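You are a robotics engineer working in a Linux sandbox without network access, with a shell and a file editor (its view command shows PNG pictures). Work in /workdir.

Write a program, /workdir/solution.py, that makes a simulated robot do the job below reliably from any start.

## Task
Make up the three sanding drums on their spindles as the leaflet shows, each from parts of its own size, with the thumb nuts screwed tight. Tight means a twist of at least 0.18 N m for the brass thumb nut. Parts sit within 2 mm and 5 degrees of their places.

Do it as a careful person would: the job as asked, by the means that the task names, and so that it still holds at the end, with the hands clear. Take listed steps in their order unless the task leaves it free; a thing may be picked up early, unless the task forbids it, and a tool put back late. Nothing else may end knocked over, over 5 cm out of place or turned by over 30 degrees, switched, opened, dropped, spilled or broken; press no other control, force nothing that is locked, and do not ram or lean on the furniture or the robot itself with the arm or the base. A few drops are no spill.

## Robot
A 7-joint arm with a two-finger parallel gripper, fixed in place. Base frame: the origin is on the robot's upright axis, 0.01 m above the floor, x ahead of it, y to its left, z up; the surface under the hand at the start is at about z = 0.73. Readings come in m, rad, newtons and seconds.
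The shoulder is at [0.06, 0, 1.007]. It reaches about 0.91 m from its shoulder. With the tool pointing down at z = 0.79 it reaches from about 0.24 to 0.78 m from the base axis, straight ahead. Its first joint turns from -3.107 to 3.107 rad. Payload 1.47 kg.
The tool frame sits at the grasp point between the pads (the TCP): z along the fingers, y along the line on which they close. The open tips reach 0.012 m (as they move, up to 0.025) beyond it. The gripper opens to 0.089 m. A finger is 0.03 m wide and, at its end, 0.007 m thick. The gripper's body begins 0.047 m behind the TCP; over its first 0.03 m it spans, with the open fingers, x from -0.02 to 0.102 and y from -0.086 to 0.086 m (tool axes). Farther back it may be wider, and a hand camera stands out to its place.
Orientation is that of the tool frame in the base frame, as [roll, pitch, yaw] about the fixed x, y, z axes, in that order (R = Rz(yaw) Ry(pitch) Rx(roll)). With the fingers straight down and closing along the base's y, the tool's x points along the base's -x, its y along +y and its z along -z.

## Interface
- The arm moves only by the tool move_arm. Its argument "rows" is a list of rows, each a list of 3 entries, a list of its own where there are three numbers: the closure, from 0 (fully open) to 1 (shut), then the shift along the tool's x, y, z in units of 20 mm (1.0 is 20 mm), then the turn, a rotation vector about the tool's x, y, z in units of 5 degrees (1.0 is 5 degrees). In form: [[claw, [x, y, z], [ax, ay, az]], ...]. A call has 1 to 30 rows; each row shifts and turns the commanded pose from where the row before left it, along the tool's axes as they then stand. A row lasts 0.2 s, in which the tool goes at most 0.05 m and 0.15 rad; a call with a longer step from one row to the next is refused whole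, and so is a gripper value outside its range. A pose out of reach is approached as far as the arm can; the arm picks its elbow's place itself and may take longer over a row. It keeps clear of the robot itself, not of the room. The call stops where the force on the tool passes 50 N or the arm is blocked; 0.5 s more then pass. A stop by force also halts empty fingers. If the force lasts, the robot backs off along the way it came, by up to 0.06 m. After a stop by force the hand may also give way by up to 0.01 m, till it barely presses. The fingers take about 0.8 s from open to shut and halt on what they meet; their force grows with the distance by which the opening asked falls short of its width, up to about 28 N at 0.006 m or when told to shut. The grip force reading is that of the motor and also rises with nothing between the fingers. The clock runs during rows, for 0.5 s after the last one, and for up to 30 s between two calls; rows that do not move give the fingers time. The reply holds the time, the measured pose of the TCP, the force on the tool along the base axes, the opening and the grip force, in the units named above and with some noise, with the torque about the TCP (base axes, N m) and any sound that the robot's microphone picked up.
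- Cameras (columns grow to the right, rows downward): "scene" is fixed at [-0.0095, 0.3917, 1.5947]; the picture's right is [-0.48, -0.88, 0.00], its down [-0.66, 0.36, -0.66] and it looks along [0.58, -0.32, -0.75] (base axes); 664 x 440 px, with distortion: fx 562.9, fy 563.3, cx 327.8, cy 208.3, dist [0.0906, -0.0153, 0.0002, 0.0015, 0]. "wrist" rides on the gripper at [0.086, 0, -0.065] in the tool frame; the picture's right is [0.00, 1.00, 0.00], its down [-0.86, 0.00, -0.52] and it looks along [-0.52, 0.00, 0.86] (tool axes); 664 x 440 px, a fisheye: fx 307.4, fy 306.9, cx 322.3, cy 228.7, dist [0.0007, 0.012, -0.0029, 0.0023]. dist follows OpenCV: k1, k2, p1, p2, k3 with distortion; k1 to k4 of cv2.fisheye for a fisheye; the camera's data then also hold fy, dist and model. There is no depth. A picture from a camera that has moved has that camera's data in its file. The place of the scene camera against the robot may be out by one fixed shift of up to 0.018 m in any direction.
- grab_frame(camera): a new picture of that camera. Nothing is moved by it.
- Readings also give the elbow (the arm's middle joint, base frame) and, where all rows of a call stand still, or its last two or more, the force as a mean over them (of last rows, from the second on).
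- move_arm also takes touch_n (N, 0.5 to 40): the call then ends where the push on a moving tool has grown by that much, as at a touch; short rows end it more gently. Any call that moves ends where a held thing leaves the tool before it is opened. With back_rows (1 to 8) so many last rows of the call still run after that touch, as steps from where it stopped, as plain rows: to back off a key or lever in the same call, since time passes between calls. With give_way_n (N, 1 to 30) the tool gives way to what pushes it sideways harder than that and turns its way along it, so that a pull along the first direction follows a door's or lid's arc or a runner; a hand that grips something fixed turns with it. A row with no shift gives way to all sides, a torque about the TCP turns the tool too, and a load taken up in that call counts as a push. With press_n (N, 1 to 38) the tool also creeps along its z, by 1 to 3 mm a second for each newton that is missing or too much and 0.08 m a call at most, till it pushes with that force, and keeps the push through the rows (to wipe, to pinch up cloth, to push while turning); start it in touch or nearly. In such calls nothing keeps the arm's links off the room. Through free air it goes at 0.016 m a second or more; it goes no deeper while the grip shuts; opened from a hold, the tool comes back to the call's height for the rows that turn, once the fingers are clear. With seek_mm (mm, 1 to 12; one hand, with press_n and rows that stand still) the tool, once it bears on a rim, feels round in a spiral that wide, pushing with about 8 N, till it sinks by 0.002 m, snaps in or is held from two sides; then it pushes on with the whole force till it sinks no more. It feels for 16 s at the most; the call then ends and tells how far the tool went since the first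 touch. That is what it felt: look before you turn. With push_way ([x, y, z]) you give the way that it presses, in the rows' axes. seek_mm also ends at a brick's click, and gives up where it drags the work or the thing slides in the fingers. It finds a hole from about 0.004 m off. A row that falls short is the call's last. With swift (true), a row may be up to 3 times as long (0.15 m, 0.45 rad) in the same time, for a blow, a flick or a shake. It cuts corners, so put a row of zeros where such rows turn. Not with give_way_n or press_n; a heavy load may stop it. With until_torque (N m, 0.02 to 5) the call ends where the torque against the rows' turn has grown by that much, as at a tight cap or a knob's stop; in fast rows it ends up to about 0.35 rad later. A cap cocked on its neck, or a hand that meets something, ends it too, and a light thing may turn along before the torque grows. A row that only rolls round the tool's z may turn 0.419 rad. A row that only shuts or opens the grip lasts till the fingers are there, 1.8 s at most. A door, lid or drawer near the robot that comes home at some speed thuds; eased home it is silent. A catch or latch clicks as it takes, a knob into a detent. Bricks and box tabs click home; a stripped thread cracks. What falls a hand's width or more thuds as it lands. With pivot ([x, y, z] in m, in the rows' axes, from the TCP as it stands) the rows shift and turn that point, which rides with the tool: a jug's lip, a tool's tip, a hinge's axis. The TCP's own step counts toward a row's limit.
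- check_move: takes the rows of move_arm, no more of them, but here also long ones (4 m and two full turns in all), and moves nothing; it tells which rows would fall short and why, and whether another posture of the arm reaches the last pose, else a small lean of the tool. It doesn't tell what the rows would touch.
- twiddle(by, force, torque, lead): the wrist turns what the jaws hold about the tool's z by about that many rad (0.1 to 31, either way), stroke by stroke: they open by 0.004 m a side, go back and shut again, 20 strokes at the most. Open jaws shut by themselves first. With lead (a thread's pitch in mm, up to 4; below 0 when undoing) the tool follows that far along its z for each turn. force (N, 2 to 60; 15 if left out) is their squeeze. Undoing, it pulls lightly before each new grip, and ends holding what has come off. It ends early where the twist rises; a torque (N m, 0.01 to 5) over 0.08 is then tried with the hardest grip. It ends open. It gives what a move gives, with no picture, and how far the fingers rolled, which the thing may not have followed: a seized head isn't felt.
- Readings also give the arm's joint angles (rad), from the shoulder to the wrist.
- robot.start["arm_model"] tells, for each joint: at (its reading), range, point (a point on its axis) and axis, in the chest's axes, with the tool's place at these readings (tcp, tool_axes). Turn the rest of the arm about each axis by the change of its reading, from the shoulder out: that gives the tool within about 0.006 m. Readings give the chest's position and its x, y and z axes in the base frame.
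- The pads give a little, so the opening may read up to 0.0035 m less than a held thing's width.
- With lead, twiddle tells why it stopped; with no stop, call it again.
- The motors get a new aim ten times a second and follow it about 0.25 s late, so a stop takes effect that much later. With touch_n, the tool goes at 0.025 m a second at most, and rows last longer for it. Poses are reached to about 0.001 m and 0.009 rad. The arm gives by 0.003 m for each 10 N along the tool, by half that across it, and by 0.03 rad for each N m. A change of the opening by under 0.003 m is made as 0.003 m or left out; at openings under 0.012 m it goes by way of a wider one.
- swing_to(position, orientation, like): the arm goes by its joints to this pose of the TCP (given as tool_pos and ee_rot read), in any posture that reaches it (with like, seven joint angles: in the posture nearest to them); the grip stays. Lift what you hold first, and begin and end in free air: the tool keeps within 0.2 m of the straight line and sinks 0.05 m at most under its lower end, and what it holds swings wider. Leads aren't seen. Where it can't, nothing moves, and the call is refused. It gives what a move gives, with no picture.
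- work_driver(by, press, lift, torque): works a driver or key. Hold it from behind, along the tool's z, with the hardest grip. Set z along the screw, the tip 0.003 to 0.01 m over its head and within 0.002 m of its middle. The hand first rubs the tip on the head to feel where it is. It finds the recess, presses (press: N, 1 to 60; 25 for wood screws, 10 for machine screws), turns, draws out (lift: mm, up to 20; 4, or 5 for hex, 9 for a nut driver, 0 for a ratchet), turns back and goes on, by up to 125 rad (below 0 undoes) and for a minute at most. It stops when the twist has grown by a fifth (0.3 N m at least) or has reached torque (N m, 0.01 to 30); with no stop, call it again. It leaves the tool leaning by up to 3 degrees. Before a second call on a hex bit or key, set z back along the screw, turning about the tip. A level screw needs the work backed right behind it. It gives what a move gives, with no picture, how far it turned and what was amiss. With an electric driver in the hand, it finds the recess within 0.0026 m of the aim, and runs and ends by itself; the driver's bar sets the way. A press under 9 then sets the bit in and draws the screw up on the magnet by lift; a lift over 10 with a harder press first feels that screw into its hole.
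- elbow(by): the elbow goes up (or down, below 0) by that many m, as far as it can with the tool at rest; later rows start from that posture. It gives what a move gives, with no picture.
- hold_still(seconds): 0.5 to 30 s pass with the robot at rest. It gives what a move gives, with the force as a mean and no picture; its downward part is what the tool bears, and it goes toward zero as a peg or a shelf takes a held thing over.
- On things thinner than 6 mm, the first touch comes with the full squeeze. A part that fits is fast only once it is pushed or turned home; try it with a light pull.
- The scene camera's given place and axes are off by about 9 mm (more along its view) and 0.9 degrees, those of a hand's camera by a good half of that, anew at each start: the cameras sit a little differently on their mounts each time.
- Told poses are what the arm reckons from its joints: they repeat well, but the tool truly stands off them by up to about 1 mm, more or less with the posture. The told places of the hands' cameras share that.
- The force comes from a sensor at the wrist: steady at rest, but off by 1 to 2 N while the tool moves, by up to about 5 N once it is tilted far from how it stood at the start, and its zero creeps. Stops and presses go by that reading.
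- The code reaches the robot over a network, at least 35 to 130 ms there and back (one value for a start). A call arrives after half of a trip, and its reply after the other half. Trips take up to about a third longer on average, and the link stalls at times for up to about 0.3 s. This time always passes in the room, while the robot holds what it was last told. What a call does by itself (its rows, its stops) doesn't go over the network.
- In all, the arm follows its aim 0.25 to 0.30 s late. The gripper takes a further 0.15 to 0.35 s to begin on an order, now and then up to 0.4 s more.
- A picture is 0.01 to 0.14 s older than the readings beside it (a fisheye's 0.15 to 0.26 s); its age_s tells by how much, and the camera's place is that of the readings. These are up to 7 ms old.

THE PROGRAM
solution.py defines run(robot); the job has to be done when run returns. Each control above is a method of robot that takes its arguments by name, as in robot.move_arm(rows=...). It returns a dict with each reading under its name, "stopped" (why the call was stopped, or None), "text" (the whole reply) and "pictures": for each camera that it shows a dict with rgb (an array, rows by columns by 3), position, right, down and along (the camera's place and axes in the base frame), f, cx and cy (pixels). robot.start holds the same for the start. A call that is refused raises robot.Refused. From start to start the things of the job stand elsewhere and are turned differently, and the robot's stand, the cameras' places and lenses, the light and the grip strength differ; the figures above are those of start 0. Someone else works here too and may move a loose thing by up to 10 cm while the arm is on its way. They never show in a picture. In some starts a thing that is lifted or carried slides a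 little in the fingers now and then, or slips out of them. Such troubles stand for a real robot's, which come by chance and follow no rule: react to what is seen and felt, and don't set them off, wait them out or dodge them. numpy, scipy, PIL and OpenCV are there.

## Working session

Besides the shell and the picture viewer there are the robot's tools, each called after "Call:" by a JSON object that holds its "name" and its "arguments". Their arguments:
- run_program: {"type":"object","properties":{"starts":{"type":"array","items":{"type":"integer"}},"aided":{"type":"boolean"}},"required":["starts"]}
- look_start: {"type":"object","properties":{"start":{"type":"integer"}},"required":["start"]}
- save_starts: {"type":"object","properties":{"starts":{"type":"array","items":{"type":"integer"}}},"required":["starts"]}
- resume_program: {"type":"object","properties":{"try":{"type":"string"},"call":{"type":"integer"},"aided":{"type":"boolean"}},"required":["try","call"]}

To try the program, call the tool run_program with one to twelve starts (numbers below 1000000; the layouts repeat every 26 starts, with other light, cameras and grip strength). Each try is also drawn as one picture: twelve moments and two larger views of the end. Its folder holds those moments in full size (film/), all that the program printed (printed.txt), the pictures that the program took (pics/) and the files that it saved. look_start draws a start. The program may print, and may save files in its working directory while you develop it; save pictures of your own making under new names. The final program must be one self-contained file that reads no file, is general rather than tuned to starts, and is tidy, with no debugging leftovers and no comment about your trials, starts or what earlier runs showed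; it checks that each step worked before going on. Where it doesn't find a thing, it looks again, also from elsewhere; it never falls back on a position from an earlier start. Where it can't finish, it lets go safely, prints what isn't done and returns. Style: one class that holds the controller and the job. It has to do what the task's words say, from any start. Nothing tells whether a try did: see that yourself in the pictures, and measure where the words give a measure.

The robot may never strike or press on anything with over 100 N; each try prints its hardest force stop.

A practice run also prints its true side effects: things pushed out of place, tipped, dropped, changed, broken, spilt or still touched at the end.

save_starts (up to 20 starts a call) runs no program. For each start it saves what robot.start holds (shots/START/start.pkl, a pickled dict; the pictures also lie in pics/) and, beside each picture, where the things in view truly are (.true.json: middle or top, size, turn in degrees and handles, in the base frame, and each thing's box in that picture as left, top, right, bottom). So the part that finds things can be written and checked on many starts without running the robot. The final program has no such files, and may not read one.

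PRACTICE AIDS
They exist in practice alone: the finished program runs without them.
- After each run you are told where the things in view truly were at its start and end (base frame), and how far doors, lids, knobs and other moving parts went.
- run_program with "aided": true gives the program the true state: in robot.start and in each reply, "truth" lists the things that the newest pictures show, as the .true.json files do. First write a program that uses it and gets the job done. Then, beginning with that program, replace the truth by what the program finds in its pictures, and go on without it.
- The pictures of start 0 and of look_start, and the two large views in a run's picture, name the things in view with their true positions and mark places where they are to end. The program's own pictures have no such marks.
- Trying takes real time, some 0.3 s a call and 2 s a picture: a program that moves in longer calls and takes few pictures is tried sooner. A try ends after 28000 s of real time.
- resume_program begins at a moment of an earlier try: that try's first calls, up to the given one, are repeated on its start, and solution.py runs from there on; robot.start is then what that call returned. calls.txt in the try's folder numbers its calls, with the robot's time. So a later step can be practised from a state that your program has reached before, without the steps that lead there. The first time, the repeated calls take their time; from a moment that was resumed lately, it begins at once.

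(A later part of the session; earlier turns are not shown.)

Call:
{"name": "run_program", "arguments": {"starts": [116,5342], "aided": true}}

```text
start 116: the program ran to its end; ended at 276 s after 163 calls; force stops 0; side effects: none; picture: runs/042_start116/film.png
truly, at the start (base frame, m): small flange middle [0.359, -0.143, 0.738], turned -124.0 degrees; small rubber drum middle [0.701, -0.016, 0.757], turned 43.0 degrees; small sanding sleeve middle [0.492, -0.634, 0.756], turned 147.0 degrees; small washer middle [0.642, -0.33, 0.749], turned -98.0 degrees; medium flange middle [0.397, -0.217, 0.738], turned 139.0 degrees; medium rubber drum middle [0.593, -0.08, 0.757], turned 165.0 degrees; medium sanding sleeve middle [0.461, -0.315, 0.756], turned -16.0 degrees; medium washer middle [0.632, -0.375, 0.749], turned -101.0 degrees; large flange middle [0.463, 0.089, 0.738], turned 171.0 degrees; large rubber drum middle [0.83, -0.08, 0.757], turned 26.0 degrees; large sanding sleeve middle [0.373, -0.604, 0.756], turned 22.0 degrees; large washer middle [0.658, -0.242, 0.749], turned -101.0 degrees; brass thumb nut middle [0.482, -0.509, 0.741], turned 136.0 degrees; brass thumb nut middle [0.594, -0.733, 0.741], turned -25.0 degrees; brass thumb nut middle [0.593, -0.457, 0.741], turned 86.0 degrees
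truly, at the end (base frame, m): small flange middle [0.359, -0.143, 0.738], turned -124.0 degrees; small rubber drum middle [0.701, -0.016, 0.757], turned 43.0 degrees; small sanding sleeve middle [0.319, -0.445, 0.756], turned 138.0 degrees; small washer middle [0.642, -0.33, 0.749], turned -98.0 degrees; medium flange middle [0.397, -0.217, 0.738], turned 139.0 degrees; medium rubber drum middle [0.593, -0.08, 0.757], turned 165.0 degrees; medium sanding sleeve middle [0.461, -0.315, 0.756], turned -16.0 degrees; medium washer middle [0.632, -0.375, 0.749], turned -101.0 degrees; large flange middle [0.463, 0.089, 0.738], turned 171.0 degrees; large rubber drum middle [0.83, -0.08, 0.757], turned 26.0 degrees; large sanding sleeve middle [0.349, -0.369, 0.756], turned -54.0 degrees; large washer middle [0.658, -0.242, 0.749], turned -101.0 degrees; brass thumb nut middle [0.482, -0.509, 0.741], turned 136.0 degrees; brass thumb nut middle [0.57, -0.699, 0.741], turned -21.0 degrees; brass thumb nut middle [0.593, -0.457, 0.741], turned 86.0 degrees
24 move_arm touch [0.3573, -0.3385, 0.7823] [-1.0, -0.6, 1.3] 0.0527
  set down Lsleeve call 125 43.0 [ 0.1111 -0.1804  0.0005] [0. 0. 1.] [0.85, 1.278, -1.236, 2.423, 1.072, 0.48, 0.763] cpu 0.1
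!! search Lnut True call 125 v 27 + 4 moved 40 at [401. 102. -12.] tilt 0 score 1.52 err (1.5, 0) cpu 0
!! search Lsleeve True call 144 v 31 + 4 moved 8 at [ 119. -180.    0.] tilt 0 score 1.63 err (0.6, 0) cpu 0
All three drums are made up. Twist borne by their nuts: .
................................................................................................................................................................................................................................................................................................................................................................................................................................................................................................................................................................................................................................................................................................................................................................................................................................................................................................................................................................................................................................................................................................................................................................................................................................................................................................................................................................................................................................................................................................................................................................................................................................................................................................................................................................................................................................................................................................................................................................................................................................................................................

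fitted 0 twists dz -1.0 cpu 14

start 5342: the program ran to its end; ended at 273 s after 164 calls; force stops 0; side effects: none; picture: runs/042_start5342/film.png
truly, at the start (base frame, m): small flange middle [0.359, -0.143, 0.737], turned -124.0 degrees; small rubber drum middle [0.701, -0.016, 0.756], turned 43.0 degrees; small sanding sleeve middle [0.492, -0.634, 0.755], turned 147.0 degrees; small washer middle [0.642, -0.331, 0.748], turned -98.0 degrees; medium flange middle [0.397, -0.217, 0.737], turned 139.0 degrees; medium rubber drum middle [0.593, -0.08, 0.756], turned 165.0 degrees; medium sanding sleeve middle [0.461, -0.315, 0.755], turned -16.0 degrees; medium washer middle [0.632, -0.375, 0.748], turned -101.0 degrees; large flange middle [0.463, 0.089, 0.737], turned 171.0 degrees; large rubber drum middle [0.83, -0.08, 0.756], turned 26.0 degrees; large sanding sleeve middle [0.373, -0.604, 0.755], turned 22.0 degrees; large washer middle [0.658, -0.243, 0.748], turned -101.0 degrees; brass thumb nut middle [0.482, -0.509, 0.74], turned 136.0 degrees; brass thumb nut middle [0.594, -0.733, 0.74], turned -25.0 degrees; brass thumb nut middle [0.593, -0.457, 0.74], turned 86.0 degrees
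truly, at the end (base frame, m): small flange middle [0.359, -0.143, 0.737], turned -124.0 degrees; small rubber drum middle [0.701, -0.016, 0.756], turned 43.0 degrees; small sanding sleeve middle [0.318, -0.446, 0.755], turned 138.0 degrees; small washer middle [0.642, -0.331, 0.748], turned -98.0 degrees; medium flange middle [0.397, -0.217, 0.737], turned 139.0 degrees; medium rubber drum middle [0.593, -0.08, 0.756], turned 165.0 degrees; medium sanding sleeve middle [0.461, -0.315, 0.755], turned -16.0 degrees; medium washer middle [0.632, -0.375, 0.748], turned -101.0 degrees; large flange middle [0.463, 0.089, 0.737], turned 171.0 degrees; large rubber drum middle [0.83, -0.08, 0.756], turned 26.0 degrees; large sanding sleeve middle [0.346, -0.374, 0.755], turned -58.0 degrees; large washer middle [0.658, -0.243, 0.748], turned -101.0 degrees; brass thumb nut middle [0.482, -0.509, 0.74], turned 136.0 degrees; brass thumb nut middle [0.568, -0.698, 0.74], turned -11.0 degrees; brass thumb nut middle [0.593, -0.457, 0.74], turned 86.0 degrees
5 move_arm touch [0.3568, -0.3385, 0.7821] [0.2, -0.8, 1.8] 0.0528
  set down Lsleeve call 126 43.0 [ 0.1102 -0.1801  0.0005] [0. 0. 1.] [0.85, 1.285, -1.234, 2.423, 1.079, 0.478, 0.764] cpu 0.1
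!! search Lnut True call 126 v 27 + 4 moved 42 at [400. 100. -12.] tilt 0 score 1.60 err (1.0, 0) cpu 0
!! search Lsleeve True call 145 v 31 + 4 moved 14 at [ 124. -181.    0.] tilt 0 score 1.72 err (0.7, 0) cpu 0
All three drums are made up. Twist borne by their nuts: .
................................................................................................................................................................................................................................................................................................................................................................................................................................................................................................................................................................................................................................................................................................................................................................................................................................................................................................................................................................................................................................................................................................................................................................................................................................................................................................................................................................................................................................................................................................................................................................................................................................................................................................................................................................................................................................................................................................................................................................................................................................................................................

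fitted 0 twists dz -0.5 cpu 14
```

```bash
cd /workdir && cat src/*.py > solution.py && awk 'length>120' solution.py; python3 -c "import solution" && python3 -m pyflakes solution.py 2>&1 | head; rm -rf src_v6; cp -r src src_v6; cp solution.py solution_v6.py; python3 - <<'EOF'
import json,os
for st in sorted(int(s) for s in os.listdir('/workdir/shots')):
    if st%26 in (12,24):
        w=[t for c in ('scene','wrist') for t in json.load(open(f'/workdir/shots/{st}/pics/000_{c}.true.json'))['things'] if t['name']=='large washer'][0]['centre']
        print(st,st%26,round(w[2]-0.0155,3),end=' | ')
EOF
```

```text
python3.13: No module named pyflakes
12 12 0.746 | 24 24 0.747 | 5212 12 0.738 | 5224 24 0.738 | 5238 12 0.733 | 5250 24 0.744 | 5264 12 0.73 | 5276 24 0.739 | 5290 12 0.749 | 5316 12 0.744 | 5342 12 0.733 | 7824 24 0.741 | 7850 24 0.732 | 7902 24 0.732 | 
```

Call:
{"name": "run_program", "arguments": {"starts": [128,129,130,131,132,133,134,135,136,141,142,168]}}

```text
start 128: the program ran to its end; ended at 1937 s after 897 calls; force stops 0; side effects: none; picture: runs/043_start128/film.png
truly, at the start (base frame, m): small flange middle [0.533, -0.196, 0.75], turned 110.0 degrees; small rubber drum middle [0.568, -0.361, 0.769], turned -177.0 degrees; small sanding sleeve middle [0.151, -0.616, 0.768], turned -101.0 degrees; small washer middle [0.452, -0.597, 0.761], turned -143.0 degrees; medium flange middle [0.498, -0.333, 0.75], turned -58.0 degrees; medium rubber drum middle [0.496, -0.24, 0.769], turned 44.0 degrees; medium sanding sleeve middle [0.233, -0.718, 0.768], turned -173.0 degrees; medium washer middle [0.39, -0.643, 0.761], turned -144.0 degrees; large flange middle [0.711, -0.44, 0.75], turned -107.0 degrees; large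 rubber drum middle [0.381, -0.293, 0.769], turned -15.0 degrees; large sanding sleeve middle [0.152, -0.856, 0.768], turned 62.0 degrees; large washer middle [0.508, -0.554, 0.761], turned -143.0 degrees; brass thumb nut middle [0.263, -0.466, 0.753], turned 171.0 degrees; brass thumb nut middle [0.063, -0.675, 0.753], turned 68.0 degrees; brass thumb nut middle [0.21, -0.515, 0.753], turned 180.0 degrees; steel spacer middle [0.703, -0.184, 0.753], turned -143.0 degrees
truly, at the end (base frame, m): small flange middle [0.471, -0.457, 0.772], turned 64.0 degrees; small rubber drum middle [0.471, -0.457, 0.8], turned -155.0 degrees; small sanding sleeve middle [0.471, -0.457, 0.799], turned -27.0 degrees; small washer middle [0.471, -0.457, 0.824], turned -52.0 degrees; medium flange middle [0.399, -0.511, 0.772], turned 6.0 degrees; medium rubber drum middle [0.399, -0.511, 0.8], turned 68.0 degrees; medium sanding sleeve middle [0.399, -0.512, 0.799], turned -111.0 degrees; medium washer middle [0.399, -0.512, 0.824], turned -9.0 degrees; large flange middle [0.324, -0.569, 0.772], turned -86.0 degrees; large rubber drum middle [0.324, -0.569, 0.8], turned 19.0 degrees; large sanding sleeve middle [0.324, -0.569, 0.799], turned 96.0 degrees; large washer middle [0.324, -0.569, 0.824], turned 172.0 degrees; brass thumb nut middle [0.399, -0.511, 0.833], turned -105.0 degrees; brass thumb nut middle [0.324, -0.569, 0.833], turned 137.0 degrees; brass thumb nut middle [0.471, -0.456, 0.833], turned -16.0 degrees
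All three drums are made up. Twist borne by their nuts: small 0.28 N m, medium 0.26 N m, large 0.27 N m.

start 129: the program ran to its end; ended at 1847 s after 851 calls; force stops 0; side effects: none; picture: runs/043_start129/film.png
truly, at the start (base frame, m): small flange middle [0.714, 0.331, 0.752], turned 163.0 degrees; small rubber drum middle [0.744, 0.241, 0.771], turned -19.0 degrees; small sanding sleeve middle [0.745, -0.184, 0.77], turned 74.0 degrees; small washer middle [0.698, -0.034, 0.763], turned -88.0 degrees; medium flange middle [0.693, 0.178, 0.752], turned -120.0 degrees; medium rubber drum middle [0.581, 0.302, 0.771], turned -156.0 degrees; medium sanding sleeve middle [0.632, -0.228, 0.77], turned -10.0 degrees; medium washer middle [0.7, -0.09, 0.763], turned -86.0 degrees; large flange middle [0.387, 0.096, 0.752], turned 149.0 degrees; large rubber drum middle [0.481, 0.223, 0.771], turned 175.0 degrees; large sanding sleeve middle [0.455, -0.411, 0.77], turned 15.0 degrees; large washer middle [0.695, 0.036, 0.763], turned -88.0 degrees; brass thumb nut middle [0.473, -0.186, 0.755], turned -75.0 degrees; brass thumb nut middle [0.533, -0.277, 0.755], turned 179.0 degrees; brass thumb nut middle [0.739, -0.288, 0.755], turned -111.0 degrees
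truly, at the end (base frame, m): small flange middle [0.595, 0.062, 0.774], turned -169.0 degrees; small rubber drum middle [0.594, 0.063, 0.802], turned 12.0 degrees; small sanding sleeve middle [0.594, 0.062, 0.801], turned -72.0 degrees; small washer middle [0.594, 0.063, 0.826], turned 46.0 degrees; medium flange middle [0.597, -0.027, 0.774], turned -132.0 degrees; medium rubber drum middle [0.597, -0.027, 0.802], turned -119.0 degrees; medium sanding sleeve middle [0.598, -0.027, 0.801], turned 95.0 degrees; medium washer middle [0.598, -0.027, 0.826], turned 57.0 degrees; large flange middle [0.601, -0.122, 0.774], turned -174.0 degrees; large rubber drum middle [0.6, -0.122, 0.802], turned -169.0 degrees; large sanding sleeve middle [0.601, -0.122, 0.801], turned 107.0 degrees; large washer middle [0.601, -0.122, 0.826], turned -133.0 degrees; brass thumb nut middle [0.594, 0.063, 0.835], turned 29.0 degrees; brass thumb nut middle [0.597, -0.027, 0.835], turned -121.0 degrees; brass thumb nut middle [0.601, -0.122, 0.835], turned -50.0 degrees
All three drums are made up. Twist borne by their nuts: small 0.32 N m, medium 0.32 N m, large 0.28 N m.

start 130: the program ran to its end; ended at 1712 s after 741 calls; force stops 0; side effects: none; picture: runs/043_start130/film.png
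truly, at the start (base frame, m): small flange middle [0.445, 0.053, 0.753], turned 80.0 degrees; small rubber drum middle [0.445, -0.002, 0.772], turned 58.0 degrees; small sanding sleeve middle [0.671, -0.255, 0.771], turned -175.0 degrees; small washer middle [0.716, 0.02, 0.764], turned -81.0 degrees; medium flange middle [0.632, 0.252, 0.753], turned -137.0 degrees; medium rubber drum middle [0.759, 0.389, 0.772], turned -112.0 degrees; medium sanding sleeve middle [0.65, -0.353, 0.771], turned 12.0 degrees; medium washer middle [0.727, -0.052, 0.764], turned -78.0 degrees; large flange middle [0.508, 0.211, 0.753], turned 65.0 degrees; large rubber drum middle [0.489, 0.343, 0.772], turned -56.0 degrees; large sanding sleeve middle [0.489, -0.317, 0.771], turned 1.0 degrees; large washer middle [0.705, 0.09, 0.764], turned -81.0 degrees; brass thumb nut middle [0.662, -0.198, 0.756], turned -167.0 degrees; brass thumb nut middle [0.431, -0.259, 0.756], turned -136.0 degrees; brass thumb nut middle [0.522, -0.134, 0.756], turned -25.0 degrees
truly, at the end (base frame, m): small flange middle [0.602, 0.105, 0.775], turned 63.0 degrees; small rubber drum middle [0.602, 0.104, 0.803], turned 109.0 degrees; small sanding sleeve middle [0.603, 0.104, 0.802], turned -71.0 degrees; small washer middle [0.602, 0.104, 0.827], turned 51.0 degrees; medium flange middle [0.616, 0.015, 0.775], turned -113.0 degrees; medium rubber drum middle [0.615, 0.015, 0.803], turned -84.0 degrees; medium sanding sleeve middle [0.615, 0.015, 0.802], turned 96.0 degrees; medium washer middle [0.615, 0.015, 0.827], turned -101.0 degrees; large flange middle [0.629, -0.079, 0.775], turned 86.0 degrees; large rubber drum middle [0.63, -0.079, 0.803], turned -46.0 degrees; large sanding sleeve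 middle [0.63, -0.08, 0.802], turned 88.0 degrees; large washer middle [0.629, -0.079, 0.827], turned 53.0 degrees; brass thumb nut middle [0.615, 0.015, 0.836], turned -102.0 degrees; brass thumb nut middle [0.63, -0.079, 0.836], turned -68.0 degrees; brass thumb nut middle [0.601, 0.104, 0.836], turned 28.0 degrees; sanding drum leaflet middle [0.876, -0.034, 0.882], turned -82.0 degrees
All three drums are made up. Twist borne by their nuts: small 0.24 N m, medium 0.28 N m, large 0.25 N m.

start 131: the program ran to its end; ended at 1648 s after 764 calls; force stops 0; side effects: none; picture: runs/043_start131/film.png
truly, at the start (base frame, m): small flange middle [0.767, -0.143, 0.738], turned -118.0 degrees; small rubber drum middle [0.82, -0.093, 0.757], turned -89.0 degrees; small sanding sleeve middle [0.325, -0.425, 0.756], turned -154.0 degrees; small washer middle [0.649, -0.338, 0.749], turned -122.0 degrees; medium flange middle [0.478, -0.039, 0.738], turned 139.0 degrees; medium rubber drum middle [0.746, -0.217, 0.757], turned 145.0 degrees; medium sanding sleeve middle [0.488, -0.593, 0.756], turned 49.0 degrees; medium washer middle [0.618, -0.386, 0.749], turned -127.0 degrees; large flange middle [0.388, -0.249, 0.738], turned 62.0 degrees; large rubber drum middle [0.76, 0.01, 0.757], turned -92.0 degrees; large sanding sleeve middle [0.389, -0.553, 0.756], turned 126.0 degrees; large washer middle [0.686, -0.278, 0.749], turned -122.0 degrees; brass thumb nut middle [0.47, -0.504, 0.741], turned -143.0 degrees; brass thumb nut middle [0.656, -0.12, 0.741], turned -180.0 degrees; brass thumb nut middle [0.415, -0.688, 0.741], turned 54.0 degrees
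truly, at the end (base frame, m): small flange middle [0.618, -0.2, 0.76], turned -175.0 degrees; small rubber drum middle [0.618, -0.2, 0.788], turned -70.0 degrees; small sanding sleeve middle [0.618, -0.2, 0.787], turned -79.0 degrees; small washer middle [0.617, -0.2, 0.812], turned -168.0 degrees; medium flange middle [0.57, -0.276, 0.76], turned 156.0 degrees; medium rubber drum middle [0.57, -0.276, 0.788], turned 135.0 degrees; medium sanding sleeve middle [0.57, -0.276, 0.787], turned 114.0 degrees; medium washer middle [0.57, -0.276, 0.812], turned -165.0 degrees; large flange middle [0.519, -0.357, 0.76], turned 123.0 degrees; large rubber drum middle [0.519, -0.357, 0.788], turned -76.0 degrees; large sanding sleeve middle [0.52, -0.357, 0.787], turned -156.0 degrees; large washer middle [0.519, -0.356, 0.812], turned -168.0 degrees; brass thumb nut middle [0.57, -0.276, 0.821], turned -91.0 degrees; brass thumb nut middle [0.617, -0.2, 0.821], turned 124.0 degrees; brass thumb nut middle [0.519, -0.357, 0.821], turned 114.0 degrees
All three drums are made up. Twist borne by their nuts: small 0.30 N m, medium 0.34 N m, large 0.27 N m.

start 132: the program ran to its end; ended at 1915 s after 897 calls; force stops 0; side effects: none; picture: runs/043_start132/film.png
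truly, at the start (base frame, m): small flange middle [0.662, 0.079, 0.75], turned -74.0 degrees; small rubber drum middle [0.664, -0.04, 0.768], turned 110.0 degrees; small sanding sleeve middle [0.504, -0.388, 0.768], turned 135.0 degrees; small washer middle [0.668, -0.209, 0.761], turned -92.0 degrees; medium flange middle [0.374, -0.05, 0.75], turned 72.0 degrees; medium rubber drum middle [0.56, 0.183, 0.768], turned 10.0 degrees; medium sanding sleeve middle [0.403, -0.338, 0.768], turned 110.0 degrees; medium washer middle [0.661, -0.278, 0.761], turned -95.0 degrees; large flange middle [0.444, -0.188, 0.75], turned 92.0 degrees; large rubber drum middle [0.55, 0.018, 0.768], turned -4.0 degrees; large sanding sleeve middle [0.544, -0.482, 0.768], turned -150.0 degrees; large washer middle [0.674, -0.144, 0.761], turned -95.0 degrees; brass thumb nut middle [0.714, -0.289, 0.753], turned -30.0 degrees; brass thumb nut middle [0.646, -0.396, 0.753], turned -45.0 degrees; brass thumb nut middle [0.736, -0.093, 0.753], turned -168.0 degrees; steel spacer middle [0.535, 0.251, 0.752], turned -95.0 degrees
truly, at the end (base frame, m): small flange middle [0.577, -0.104, 0.772], turned -33.0 degrees; small rubber drum middle [0.577, -0.104, 0.799], turned 156.0 degrees; small sanding sleeve middle [0.578, -0.104, 0.799], turned -121.0 degrees; medium flange middle [0.569, -0.194, 0.772], turned 113.0 degrees; medium rubber drum middle [0.568, -0.194, 0.799], turned 24.0 degrees; medium sanding sleeve middle [0.569, -0.194, 0.799], turned -166.0 degrees; medium washer middle [0.569, -0.194, 0.824], turned -122.0 degrees; large flange middle [0.56, -0.288, 0.772], turned 154.0 degrees; large rubber drum middle [0.56, -0.288, 0.799], turned 27.0 degrees; large sanding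 sleeve middle [0.56, -0.289, 0.799], turned -64.0 degrees; large washer middle [0.56, -0.288, 0.824], turned 39.0 degrees; brass thumb nut middle [0.569, -0.194, 0.833], turned 110.0 degrees; brass thumb nut middle [0.56, -0.289, 0.833], turned 15.0 degrees; brass thumb nut middle [0.577, -0.105, 0.833], turned 73.0 degrees
All three drums are made up. Twist borne by their nuts: small 0.29 N m, medium 0.27 N m, large 0.29 N m.

start 133: the program ran to its end; ended at 1702 s after 750 calls; force stops 0; side effects: none; picture: runs/043_start133/film.png
truly, at the start (base frame, m): small flange middle [0.54, -0.071, 0.747], turned -52.0 degrees; small rubber drum middle [0.557, 0.091, 0.766], turned 76.0 degrees; small sanding sleeve middle [0.697, -0.513, 0.765], turned 41.0 degrees; small washer middle [0.744, -0.103, 0.758], turned -94.0 degrees; medium flange middle [0.417, 0.102, 0.747], turned 95.0 degrees; medium rubber drum middle [0.746, 0.062, 0.766], turned -115.0 degrees; medium sanding sleeve middle [0.675, -0.345, 0.765], turned -160.0 degrees; medium washer middle [0.743, -0.149, 0.758], turned -93.0 degrees; large flange middle [0.739, 0.147, 0.747], turned -79.0 degrees; large rubber drum middle [0.529, 0.241, 0.766], turned 41.0 degrees; large sanding sleeve middle [0.467, -0.176, 0.765], turned -133.0 degrees; large washer middle [0.751, -0.029, 0.758], turned -93.0 degrees; brass thumb nut middle [0.749, -0.384, 0.75], turned -49.0 degrees; brass thumb nut middle [0.627, -0.457, 0.75], turned -62.0 degrees; brass thumb nut middle [0.498, -0.343, 0.75], turned 46.0 degrees
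truly, at the end (base frame, m): small flange middle [0.65, 0.003, 0.769], turned -32.0 degrees; small rubber drum middle [0.651, 0.003, 0.797], turned 110.0 degrees; small sanding sleeve middle [0.651, 0.003, 0.796], turned 124.0 degrees; small washer middle [0.65, 0.003, 0.821], turned 40.0 degrees; medium flange middle [0.644, -0.087, 0.769], turned 112.0 degrees; medium rubber drum middle [0.645, -0.087, 0.797], turned -129.0 degrees; medium sanding sleeve middle [0.645, -0.086, 0.796], turned -85.0 degrees; medium washer middle [0.645, -0.087, 0.821], turned 40.0 degrees; large flange middle [0.639, -0.182, 0.769], turned -84.0 degrees; large rubber drum middle [0.639, -0.182, 0.797], turned 52.0 degrees; large sanding sleeve middle [0.639, -0.182, 0.796], turned -67.0 degrees; large washer middle [0.638, -0.181, 0.821], turned -139.0 degrees; brass thumb nut middle [0.638, -0.181, 0.83], turned 8.0 degrees; brass thumb nut middle [0.644, -0.087, 0.83], turned 9.0 degrees; brass thumb nut middle [0.65, 0.003, 0.83], turned 105.0 degrees
All three drums are made up. Twist borne by their nuts: small 0.26 N m, medium 0.27 N m, large 0.26 N m.

start 134: the program ran to its end; ended at 1574 s after 702 calls; force stops 0; side effects: none; picture: runs/043_start134/film.png
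truly, at the start (base frame, m): small flange middle [0.496, 0.066, 0.749], turned 10.0 degrees; small rubber drum middle [0.588, 0.413, 0.768], turned 71.0 degrees; small sanding sleeve middle [0.366, -0.043, 0.767], turned 74.0 degrees; small washer middle [0.713, 0.05, 0.76], turned -89.0 degrees; medium flange middle [0.675, 0.278, 0.749], turned -54.0 degrees; medium rubber drum middle [0.799, 0.401, 0.768], turned 58.0 degrees; medium sanding sleeve middle [0.487, -0.24, 0.767], turned 20.0 degrees; medium washer middle [0.716, -0.012, 0.76], turned -86.0 degrees; large flange middle [0.5, -0.011, 0.749], turned 119.0 degrees; large rubber drum middle [0.448, 0.134, 0.768], turned -36.0 degrees; large sanding sleeve middle [0.609, -0.31, 0.767], turned 66.0 degrees; large washer middle [0.709, 0.131, 0.76], turned -86.0 degrees; brass thumb nut middle [0.652, -0.183, 0.752], turned -143.0 degrees; brass thumb nut middle [0.817, -0.192, 0.752], turned 60.0 degrees; brass thumb nut middle [0.681, -0.082, 0.752], turned 97.0 degrees
truly, at the end (base frame, m): small flange middle [0.611, 0.148, 0.771], turned 107.0 degrees; small rubber drum middle [0.611, 0.148, 0.799], turned 78.0 degrees; small sanding sleeve middle [0.611, 0.148, 0.798], turned 129.0 degrees; small washer middle [0.611, 0.148, 0.823], turned -134.0 degrees; medium flange middle [0.612, 0.058, 0.771], turned -51.0 degrees; medium rubber drum middle [0.613, 0.058, 0.799], turned 89.0 degrees; medium sanding sleeve middle [0.613, 0.058, 0.798], turned 96.0 degrees; medium washer middle [0.613, 0.058, 0.823], turned -124.0 degrees; large flange middle [0.615, -0.038, 0.771], turned 153.0 degrees; large rubber drum middle [0.615, -0.037, 0.799], turned -13.0 degrees; large sanding sleeve middle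 [0.615, -0.038, 0.798], turned 142.0 degrees; large washer middle [0.615, -0.037, 0.823], turned -123.0 degrees; brass thumb nut middle [0.612, 0.058, 0.832], turned -130.0 degrees; brass thumb nut middle [0.615, -0.037, 0.832], turned 90.0 degrees; brass thumb nut middle [0.61, 0.148, 0.832], turned 138.0 degrees
All three drums are made up. Twist borne by their nuts: small 0.34 N m, medium 0.28 N m, large 0.33 N m.

start 135: the program ran to its end; ended at 1541 s after 708 calls; force stops 0; side effects: none; picture: runs/043_start135/film.png
truly, at the start (base frame, m): small flange middle [0.707, 0.123, 0.735], turned -113.0 degrees; small rubber drum middle [0.614, 0.291, 0.754], turned -62.0 degrees; small sanding sleeve middle [0.483, -0.366, 0.753], turned 14.0 degrees; small washer middle [0.725, -0.106, 0.746], turned -103.0 degrees; medium flange middle [0.551, 0.212, 0.735], turned -70.0 degrees; medium rubber drum middle [0.532, 0.065, 0.754], turned -105.0 degrees; medium sanding sleeve middle [0.447, -0.151, 0.753], turned 21.0 degrees; medium washer middle [0.71, -0.17, 0.746], turned -103.0 degrees; large flange middle [0.817, 0.182, 0.735], turned -26.0 degrees; large rubber drum middle [0.496, -0.035, 0.754], turned -120.0 degrees; large sanding sleeve middle [0.632, -0.5, 0.753], turned -96.0 degrees; large washer middle [0.743, -0.028, 0.746], turned -106.0 degrees; brass thumb nut middle [0.622, -0.43, 0.738], turned -78.0 degrees; brass thumb nut middle [0.662, -0.352, 0.738], turned -101.0 degrees; brass thumb nut middle [0.536, -0.281, 0.738], turned 92.0 degrees
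truly, at the end (base frame, m): small flange middle [0.651, 0.015, 0.757], turned -87.0 degrees; small rubber drum middle [0.651, 0.015, 0.785], turned -58.0 degrees; small sanding sleeve middle [0.651, 0.015, 0.784], turned 88.0 degrees; small washer middle [0.651, 0.014, 0.809], turned -149.0 degrees; medium flange middle [0.631, -0.073, 0.757], turned -67.0 degrees; medium rubber drum middle [0.631, -0.073, 0.785], turned -80.0 degrees; medium sanding sleeve middle [0.631, -0.073, 0.784], turned 76.0 degrees; medium washer middle [0.631, -0.073, 0.809], turned -128.0 degrees; large flange middle [0.607, -0.166, 0.757], turned -9.0 degrees; large rubber drum middle [0.608, -0.166, 0.785], turned -74.0 degrees; large sanding sleeve middle [0.608, -0.167, 0.784], turned -23.0 degrees; large washer middle [0.608, -0.165, 0.809], turned -145.0 degrees; brass thumb nut middle [0.608, -0.166, 0.818], turned -32.0 degrees; brass thumb nut middle [0.63, -0.073, 0.818], turned -47.0 degrees; brass thumb nut middle [0.651, 0.014, 0.818], turned 144.0 degrees
All three drums are made up. Twist borne by their nuts: small 0.27 N m, medium 0.28 N m, large 0.26 N m.

start 136: the program ran to its end; ended at 1790 s after 829 calls; force stops 0; side effects: none; picture: runs/043_start136/film.png
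truly, at the start (base frame, m): small flange middle [0.525, 0.228, 0.742], turned -156.0 degrees; small rubber drum middle [0.727, 0.178, 0.761], turned 30.0 degrees; small sanding sleeve middle [0.717, -0.305, 0.76], turned -85.0 degrees; small washer middle [0.681, -0.02, 0.753], turned -90.0 degrees; medium flange middle [0.454, 0.164, 0.742], turned 170.0 degrees; medium rubber drum middle [0.466, 0.097, 0.761], turned -150.0 degrees; medium sanding sleeve middle [0.651, -0.305, 0.76], turned 91.0 degrees; medium washer middle [0.681, -0.085, 0.753], turned -90.0 degrees; large flange middle [0.76, 0.389, 0.742], turned 94.0 degrees; large rubber drum middle [0.65, 0.268, 0.761], turned 102.0 degrees; large sanding sleeve middle [0.406, -0.183, 0.76], turned 14.0 degrees; large washer middle [0.681, 0.05, 0.753], turned -90.0 degrees; brass thumb nut middle [0.424, -0.011, 0.745], turned 162.0 degrees; brass thumb nut middle [0.733, 0.123, 0.745], turned 103.0 degrees; brass thumb nut middle [0.639, -0.232, 0.745], turned -89.0 degrees; sanding drum leaflet middle [0.874, -0.026, 0.87], turned -90.0 degrees
truly, at the end (base frame, m): small flange middle [0.581, 0.08, 0.764], turned -137.0 degrees; small rubber drum middle [0.581, 0.079, 0.792], turned 3.0 degrees; small sanding sleeve middle [0.581, 0.08, 0.791], turned -27.0 degrees; medium flange middle [0.581, -0.01, 0.764], turned 152.0 degrees; medium rubber drum middle [0.581, -0.01, 0.792], turned -126.0 degrees; medium sanding sleeve middle [0.581, -0.01, 0.791], turned 158.0 degrees; medium washer middle [0.581, -0.01, 0.816], turned -114.0 degrees; large flange middle [0.581, -0.105, 0.764], turned 145.0 degrees; large rubber drum middle [0.581, -0.106, 0.792], turned 126.0 degrees; large sanding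 sleeve middle [0.581, -0.106, 0.791], turned 89.0 degrees; large washer middle [0.581, -0.105, 0.816], turned -136.0 degrees; brass thumb nut middle [0.581, 0.08, 0.825], turned -166.0 degrees; brass thumb nut middle [0.581, -0.01, 0.825], turned -59.0 degrees; brass thumb nut middle [0.581, -0.105, 0.825], turned -45.0 degrees
All three drums are made up. Twist borne by their nuts: small 0.25 N m, medium 0.28 N m, large 0.25 N m.

start 141: the program ran to its end; ended at 1493 s after 672 calls; force stops 0; side effects: none; picture: runs/043_start141/film.png
truly, at the start (base frame, m): small flange middle [0.635, 0.326, 0.747], turned -102.0 degrees; small rubber drum middle [0.424, 0.099, 0.765], turned 43.0 degrees; small sanding sleeve middle [0.687, -0.156, 0.765], turned -78.0 degrees; small washer middle [0.709, 0.103, 0.758], turned -88.0 degrees; medium flange middle [0.401, 0.417, 0.747], turned 31.0 degrees; medium rubber drum middle [0.558, 0.4, 0.765], turned -11.0 degrees; medium sanding sleeve middle [0.621, -0.096, 0.765], turned -136.0 degrees; medium washer middle [0.714, 0.038, 0.758], turned -81.0 degrees; large flange middle [0.504, 0.008, 0.747], turned 70.0 degrees; large rubber drum middle [0.466, 0.285, 0.765], turned 142.0 degrees; large sanding sleeve middle [0.512, -0.27, 0.765], turned 81.0 degrees; large washer middle [0.705, 0.18, 0.758], turned -86.0 degrees; brass thumb nut middle [0.463, -0.156, 0.75], turned 108.0 degrees; brass thumb nut middle [0.706, -0.083, 0.75], turned 50.0 degrees; brass thumb nut middle [0.723, -0.019, 0.75], turned -173.0 degrees
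truly, at the end (base frame, m): small flange middle [0.603, 0.204, 0.769], turned -89.0 degrees; small rubber drum middle [0.603, 0.204, 0.796], turned 78.0 degrees; small sanding sleeve middle [0.603, 0.203, 0.796], turned -13.0 degrees; small washer middle [0.603, 0.204, 0.821], turned -130.0 degrees; medium flange middle [0.609, 0.114, 0.769], turned 26.0 degrees; medium rubber drum middle [0.609, 0.114, 0.796], turned 4.0 degrees; medium sanding sleeve middle [0.609, 0.115, 0.796], turned -61.0 degrees; medium washer middle [0.608, 0.114, 0.821], turned -106.0 degrees; large rubber drum middle [0.615, 0.019, 0.796], turned 156.0 degrees; large sanding sleeve middle [0.614, 0.02, 0.796], turned 156.0 degrees; large washer middle [0.615, 0.02, 0.821], turned -132.0 degrees; brass thumb nut middle [0.614, 0.019, 0.83], turned 159.0 degrees; brass thumb nut middle [0.608, 0.114, 0.83], turned 87.0 degrees; brass thumb nut middle [0.603, 0.204, 0.83], turned -61.0 degrees
All three drums are made up. Twist borne by their nuts: small 0.30 N m, medium 0.27 N m, large 0.27 N m.

start 142: the program ran to its end; ended at 1633 s after 732 calls; force stops 0; side effects: none; picture: runs/043_start142/film.png
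truly, at the start (base frame, m): small flange middle [0.378, -0.045, 0.747], turned -124.0 degrees; small rubber drum middle [0.72, 0.082, 0.766], turned 43.0 degrees; small sanding sleeve middle [0.511, -0.536, 0.765], turned 147.0 degrees; small washer middle [0.661, -0.232, 0.758], turned -98.0 degrees; medium flange middle [0.416, -0.119, 0.747], turned 139.0 degrees; medium rubber drum middle [0.612, 0.018, 0.766], turned 165.0 degrees; medium sanding sleeve middle [0.481, -0.217, 0.765], turned -16.0 degrees; medium washer middle [0.652, -0.277, 0.758], turned -101.0 degrees; large flange middle [0.482, 0.187, 0.747], turned 171.0 degrees; large rubber drum middle [0.849, 0.018, 0.766], turned 26.0 degrees; large sanding sleeve middle [0.393, -0.506, 0.765], turned 22.0 degrees; large washer middle [0.677, -0.144, 0.758], turned -101.0 degrees; brass thumb nut middle [0.501, -0.411, 0.75], turned 136.0 degrees; brass thumb nut middle [0.613, -0.635, 0.75], turned -25.0 degrees; brass thumb nut middle [0.612, -0.359, 0.75], turned 86.0 degrees
truly, at the end (base frame, m): small flange middle [0.586, -0.096, 0.769], turned -74.0 degrees; small rubber drum middle [0.585, -0.096, 0.797], turned 75.0 degrees; small sanding sleeve middle [0.586, -0.097, 0.796], turned -129.0 degrees; small washer middle [0.585, -0.096, 0.821], turned 32.0 degrees; medium flange middle [0.568, -0.185, 0.769], turned -167.0 degrees; medium rubber drum middle [0.568, -0.184, 0.797], turned -160.0 degrees; medium sanding sleeve middle [0.568, -0.184, 0.796], turned 29.0 degrees; medium washer middle [0.568, -0.185, 0.821], turned -127.0 degrees; large flange middle [0.55, -0.277, 0.769], turned 179.0 degrees; large rubber drum middle [0.549, -0.277, 0.797], turned 94.0 degrees; large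 sanding sleeve middle [0.549, -0.278, 0.796], turned 116.0 degrees; large washer middle [0.549, -0.277, 0.821], turned 33.0 degrees; brass thumb nut middle [0.585, -0.096, 0.83], turned -161.0 degrees; brass thumb nut middle [0.55, -0.277, 0.83], turned 30.0 degrees; brass thumb nut middle [0.568, -0.184, 0.83], turned 158.0 degrees
All three drums are made up. Twist borne by their nuts: small 0.32 N m, medium 0.32 N m, large 0.34 N m.

start 168: the program ran to its end; ended at 1698 s after 732 calls; force stops 0; side effects: none; picture: runs/043_start168/film.png
truly, at the start (base frame, m): small flange middle [0.378, -0.045, 0.749], turned -124.0 degrees; small rubber drum middle [0.72, 0.083, 0.767], turned 43.0 degrees; small sanding sleeve middle [0.511, -0.536, 0.767], turned 147.0 degrees; small washer middle [0.661, -0.232, 0.76], turned -98.0 degrees; medium flange middle [0.416, -0.119, 0.749], turned 139.0 degrees; medium rubber drum middle [0.612, 0.018, 0.767], turned 165.0 degrees; medium sanding sleeve middle [0.481, -0.217, 0.767], turned -16.0 degrees; medium washer middle [0.652, -0.277, 0.76], turned -101.0 degrees; large flange middle [0.482, 0.187, 0.749], turned 171.0 degrees; large rubber drum middle [0.849, 0.019, 0.767], turned 26.0 degrees; large sanding sleeve middle [0.393, -0.506, 0.767], turned 22.0 degrees; large washer middle [0.677, -0.144, 0.76], turned -101.0 degrees; brass thumb nut middle [0.501, -0.411, 0.752], turned 136.0 degrees; brass thumb nut middle [0.613, -0.635, 0.752], turned -25.0 degrees; brass thumb nut middle [0.612, -0.359, 0.752], turned 86.0 degrees
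truly, at the end (base frame, m): small flange middle [0.585, -0.095, 0.771], turned -73.0 degrees; small rubber drum middle [0.585, -0.095, 0.798], turned 68.0 degrees; small sanding sleeve middle [0.585, -0.095, 0.798], turned -129.0 degrees; small washer middle [0.585, -0.096, 0.823], turned 29.0 degrees; medium flange middle [0.568, -0.184, 0.771], turned -166.0 degrees; medium rubber drum middle [0.568, -0.184, 0.798], turned -159.0 degrees; medium sanding sleeve middle [0.567, -0.183, 0.798], turned 29.0 degrees; medium washer middle [0.568, -0.183, 0.823], turned -126.0 degrees; large flange middle [0.55, -0.277, 0.771], turned 179.0 degrees; large rubber drum middle [0.55, -0.277, 0.798], turned 95.0 degrees; large sanding sleeve middle [0.55, -0.277, 0.798], turned 116.0 degrees; large washer middle [0.55, -0.277, 0.823], turned 33.0 degrees; brass thumb nut middle [0.585, -0.096, 0.832], turned -150.0 degrees; brass thumb nut middle [0.55, -0.277, 0.832], turned 41.0 degrees; brass thumb nut middle [0.568, -0.184, 0.832], turned 160.0 degrees
All three drums are made up. Twist borne by their nuts: small 0.29 N m, medium 0.30 N m, large 0.30 N m.
```

View /workdir/runs/043_start132/film.png

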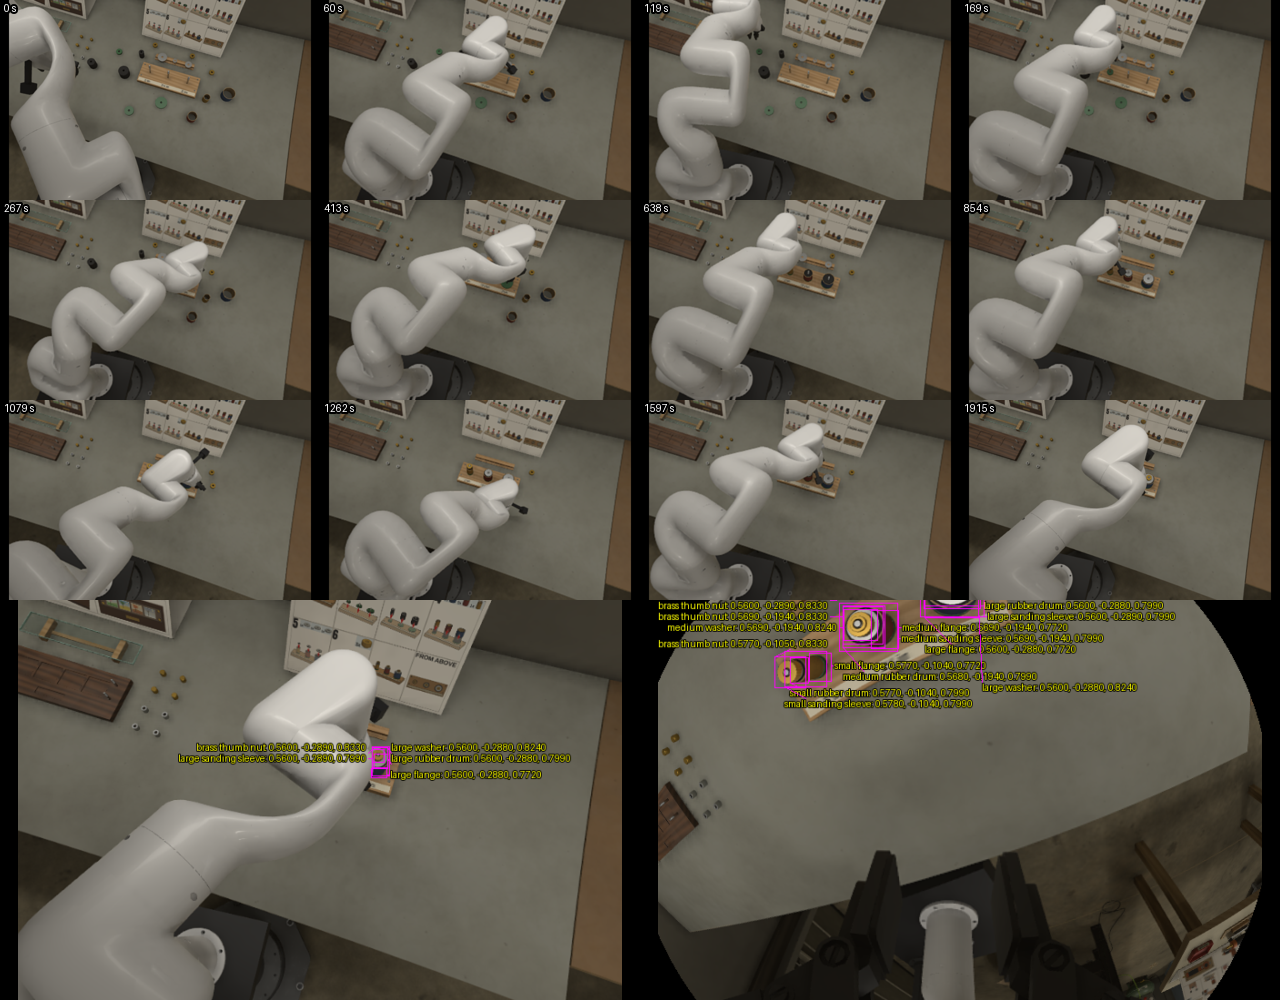

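```bash
cd /workdir; df -h . | tail -1; for d in runs/043_*; do echo "$d $(grep -ciE 'left the tool' $d/calls.txt) $(grep -ciE 'thud' $d/calls.txt) $(grep -c grab_frame $d/calls.txt)"; done; head -c 600 runs/043_start132/calls.txt; ls runs/043_start132 runs/043_start132/film
```

```text
/dev/vda        252G  9.8G   72G  12% /
runs/043_start128 0 0 132
runs/043_start129 0 0 129
runs/043_start130 0 0 99
runs/043_start131 0 0 111
runs/043_start132 0 0 142
runs/043_start133 0 0 112
runs/043_start134 0 0 102
runs/043_start135 0 0 102
runs/043_start136 0 0 111
runs/043_start141 0 0 102
runs/043_start142 0 0 108
runs/043_start168 0 0 108
1 3.5 s swing_to
2 6.2 s move_arm
3 7.3 s hold_still
4 7.3 s grab_frame
5 9.9 s move_arm
6 10.9 s hold_still
7 11.0 s grab_frame
8 13.7 s move_arm
9 14.8 s hold_still
10 14.8 s grab_frame
11 17.4 s move_arm
12 18.5 s hold_still
13 18.5 s grab_frame
14 19.5 s elbow
15 22.5 s move_arm
16 23.6 s hold_still
17 23.6 s grab_frame
18 24.5 s elbow
19 27.1 s move_arm
20 28.1 s hold_still
21 28.2 s grab_frame
22 30.8 s move_arm
23 31.8 s hold_still
24 31.8 s grab_frame
25 34.4 s move_arm
26 35.5 s hold_still
27 35.5 s grab_frame
28 38.1 s move_arm
29 39.2 s hold_still
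30 39.2 s grab_frame
31 42.2 s moveruns/043_start132:
calls.txt
film
film.png
pics
printed.txt
solution.py

runs/043_start132/film:
00_0s.png
01_60s.png
02_119s.png
03_169s.png
04_267s.png
05_413s.png
06_638s.png
07_854s.png
08_1079s.png
09_1262s.png
10_1597s.png
11_1915s.png
```

```bash
cd /workdir && cat dev/replay.py dev/mont.py; ls runs/043_start132/pics | head -5; cat runs/043_start132/pics/$(ls runs/043_start132/pics | grep json | sed -n 30p)
```

```text
exec(open('/workdir/dev/lib.py').read())
LENS=Run('023_start33').job.lens
def pic_views(run,idx,opening=0.0888):
    F=sorted(glob.glob(f'/workdir/runs/{run}/pics/*_wrist.json'),key=lambda f:int(os.path.basename(f).split('_')[0]))[1:]
    V=[]
    for i in idx:
        d=json.load(open(F[i])); d['rgb']=cv2.imread(F[i][:-4]+'png')[:,:,::-1]
        ax=Rotation.from_matrix(np.array([d['right'],d['down'],d['along']]).T).as_matrix()@LENS.axes.T
        V.append(make_view(d,np.array(d['position'])-ax@LENS.p,ax,opening,np.zeros(6),20))
    return V
def replay(run):
    V=pic_views(run,range(24)); k=[v.tool_p[2]<0.95 for v in V].index(True); V=V[k-10:k+7]
    j=DrumJob(Record(start={'tool_pos':[0.5,0,1],'ee_rot':[3.14,0,0],'opening':0.08,'joint angles':[0]*7}))
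    pose,mount,ag=calibrate(V,spot_board(V[0],0.762)[1]); j.board,j.mount,j.cruise,j.lens=pose,mount,pose[2]+0.138,LENS; j.table=pose[2]-BOARD_HEIGHT
    for v in V: j.correct(v)
    j.measure_board=lambda:V; j.search=lambda p:print('SEARCH',nm(p.kind),p.centre,p.score); j.map_bench(); j.agreement=ag
    return j,V
import sys,cv2,numpy as np
def mont(ims,cols,out,scale=1):
    ims=list(ims)
    while len(ims)%cols: ims.append(np.zeros_like(ims[0]))
    m=np.vstack([np.hstack(ims[i:i+cols]) for i in range(0,len(ims),cols)])
    if scale!=1: m=cv2.resize(m,None,fx=scale,fy=scale,interpolation=cv2.INTER_AREA if scale<1 else cv2.INTER_CUBIC)
    cv2.imwrite(out,m)
if __name__=='__main__':
    ims=[]
    for f in sys.argv[3:]:
        im=cv2.imread(f); cv2.putText(im,f.split('/')[-1][:4],(5,20),0,0.6,(0,255,255),1); ims.append(im)
    mont(ims,int(sys.argv[1]),'/workdir/v/a.png',float(sys.argv[2]))
000_scene.json
000_scene.png
000_wrist.json
000_wrist.png
005_wrist.json
{"position": [0.6367, -0.1397, 0.9722], "right": [0.6369, -0.771, -0.0045], "down": [-0.6575, -0.5462, 0.5189], "along": [-0.4025, -0.3275, -0.8548], "f": 307.4, "cx": 322.3, "cy": 228.7, "fy": 306.9, "dist": [0.0007, 0.012, -0.0029, 0.0023], "model": "fisheye", "age_s": 0.231}
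```

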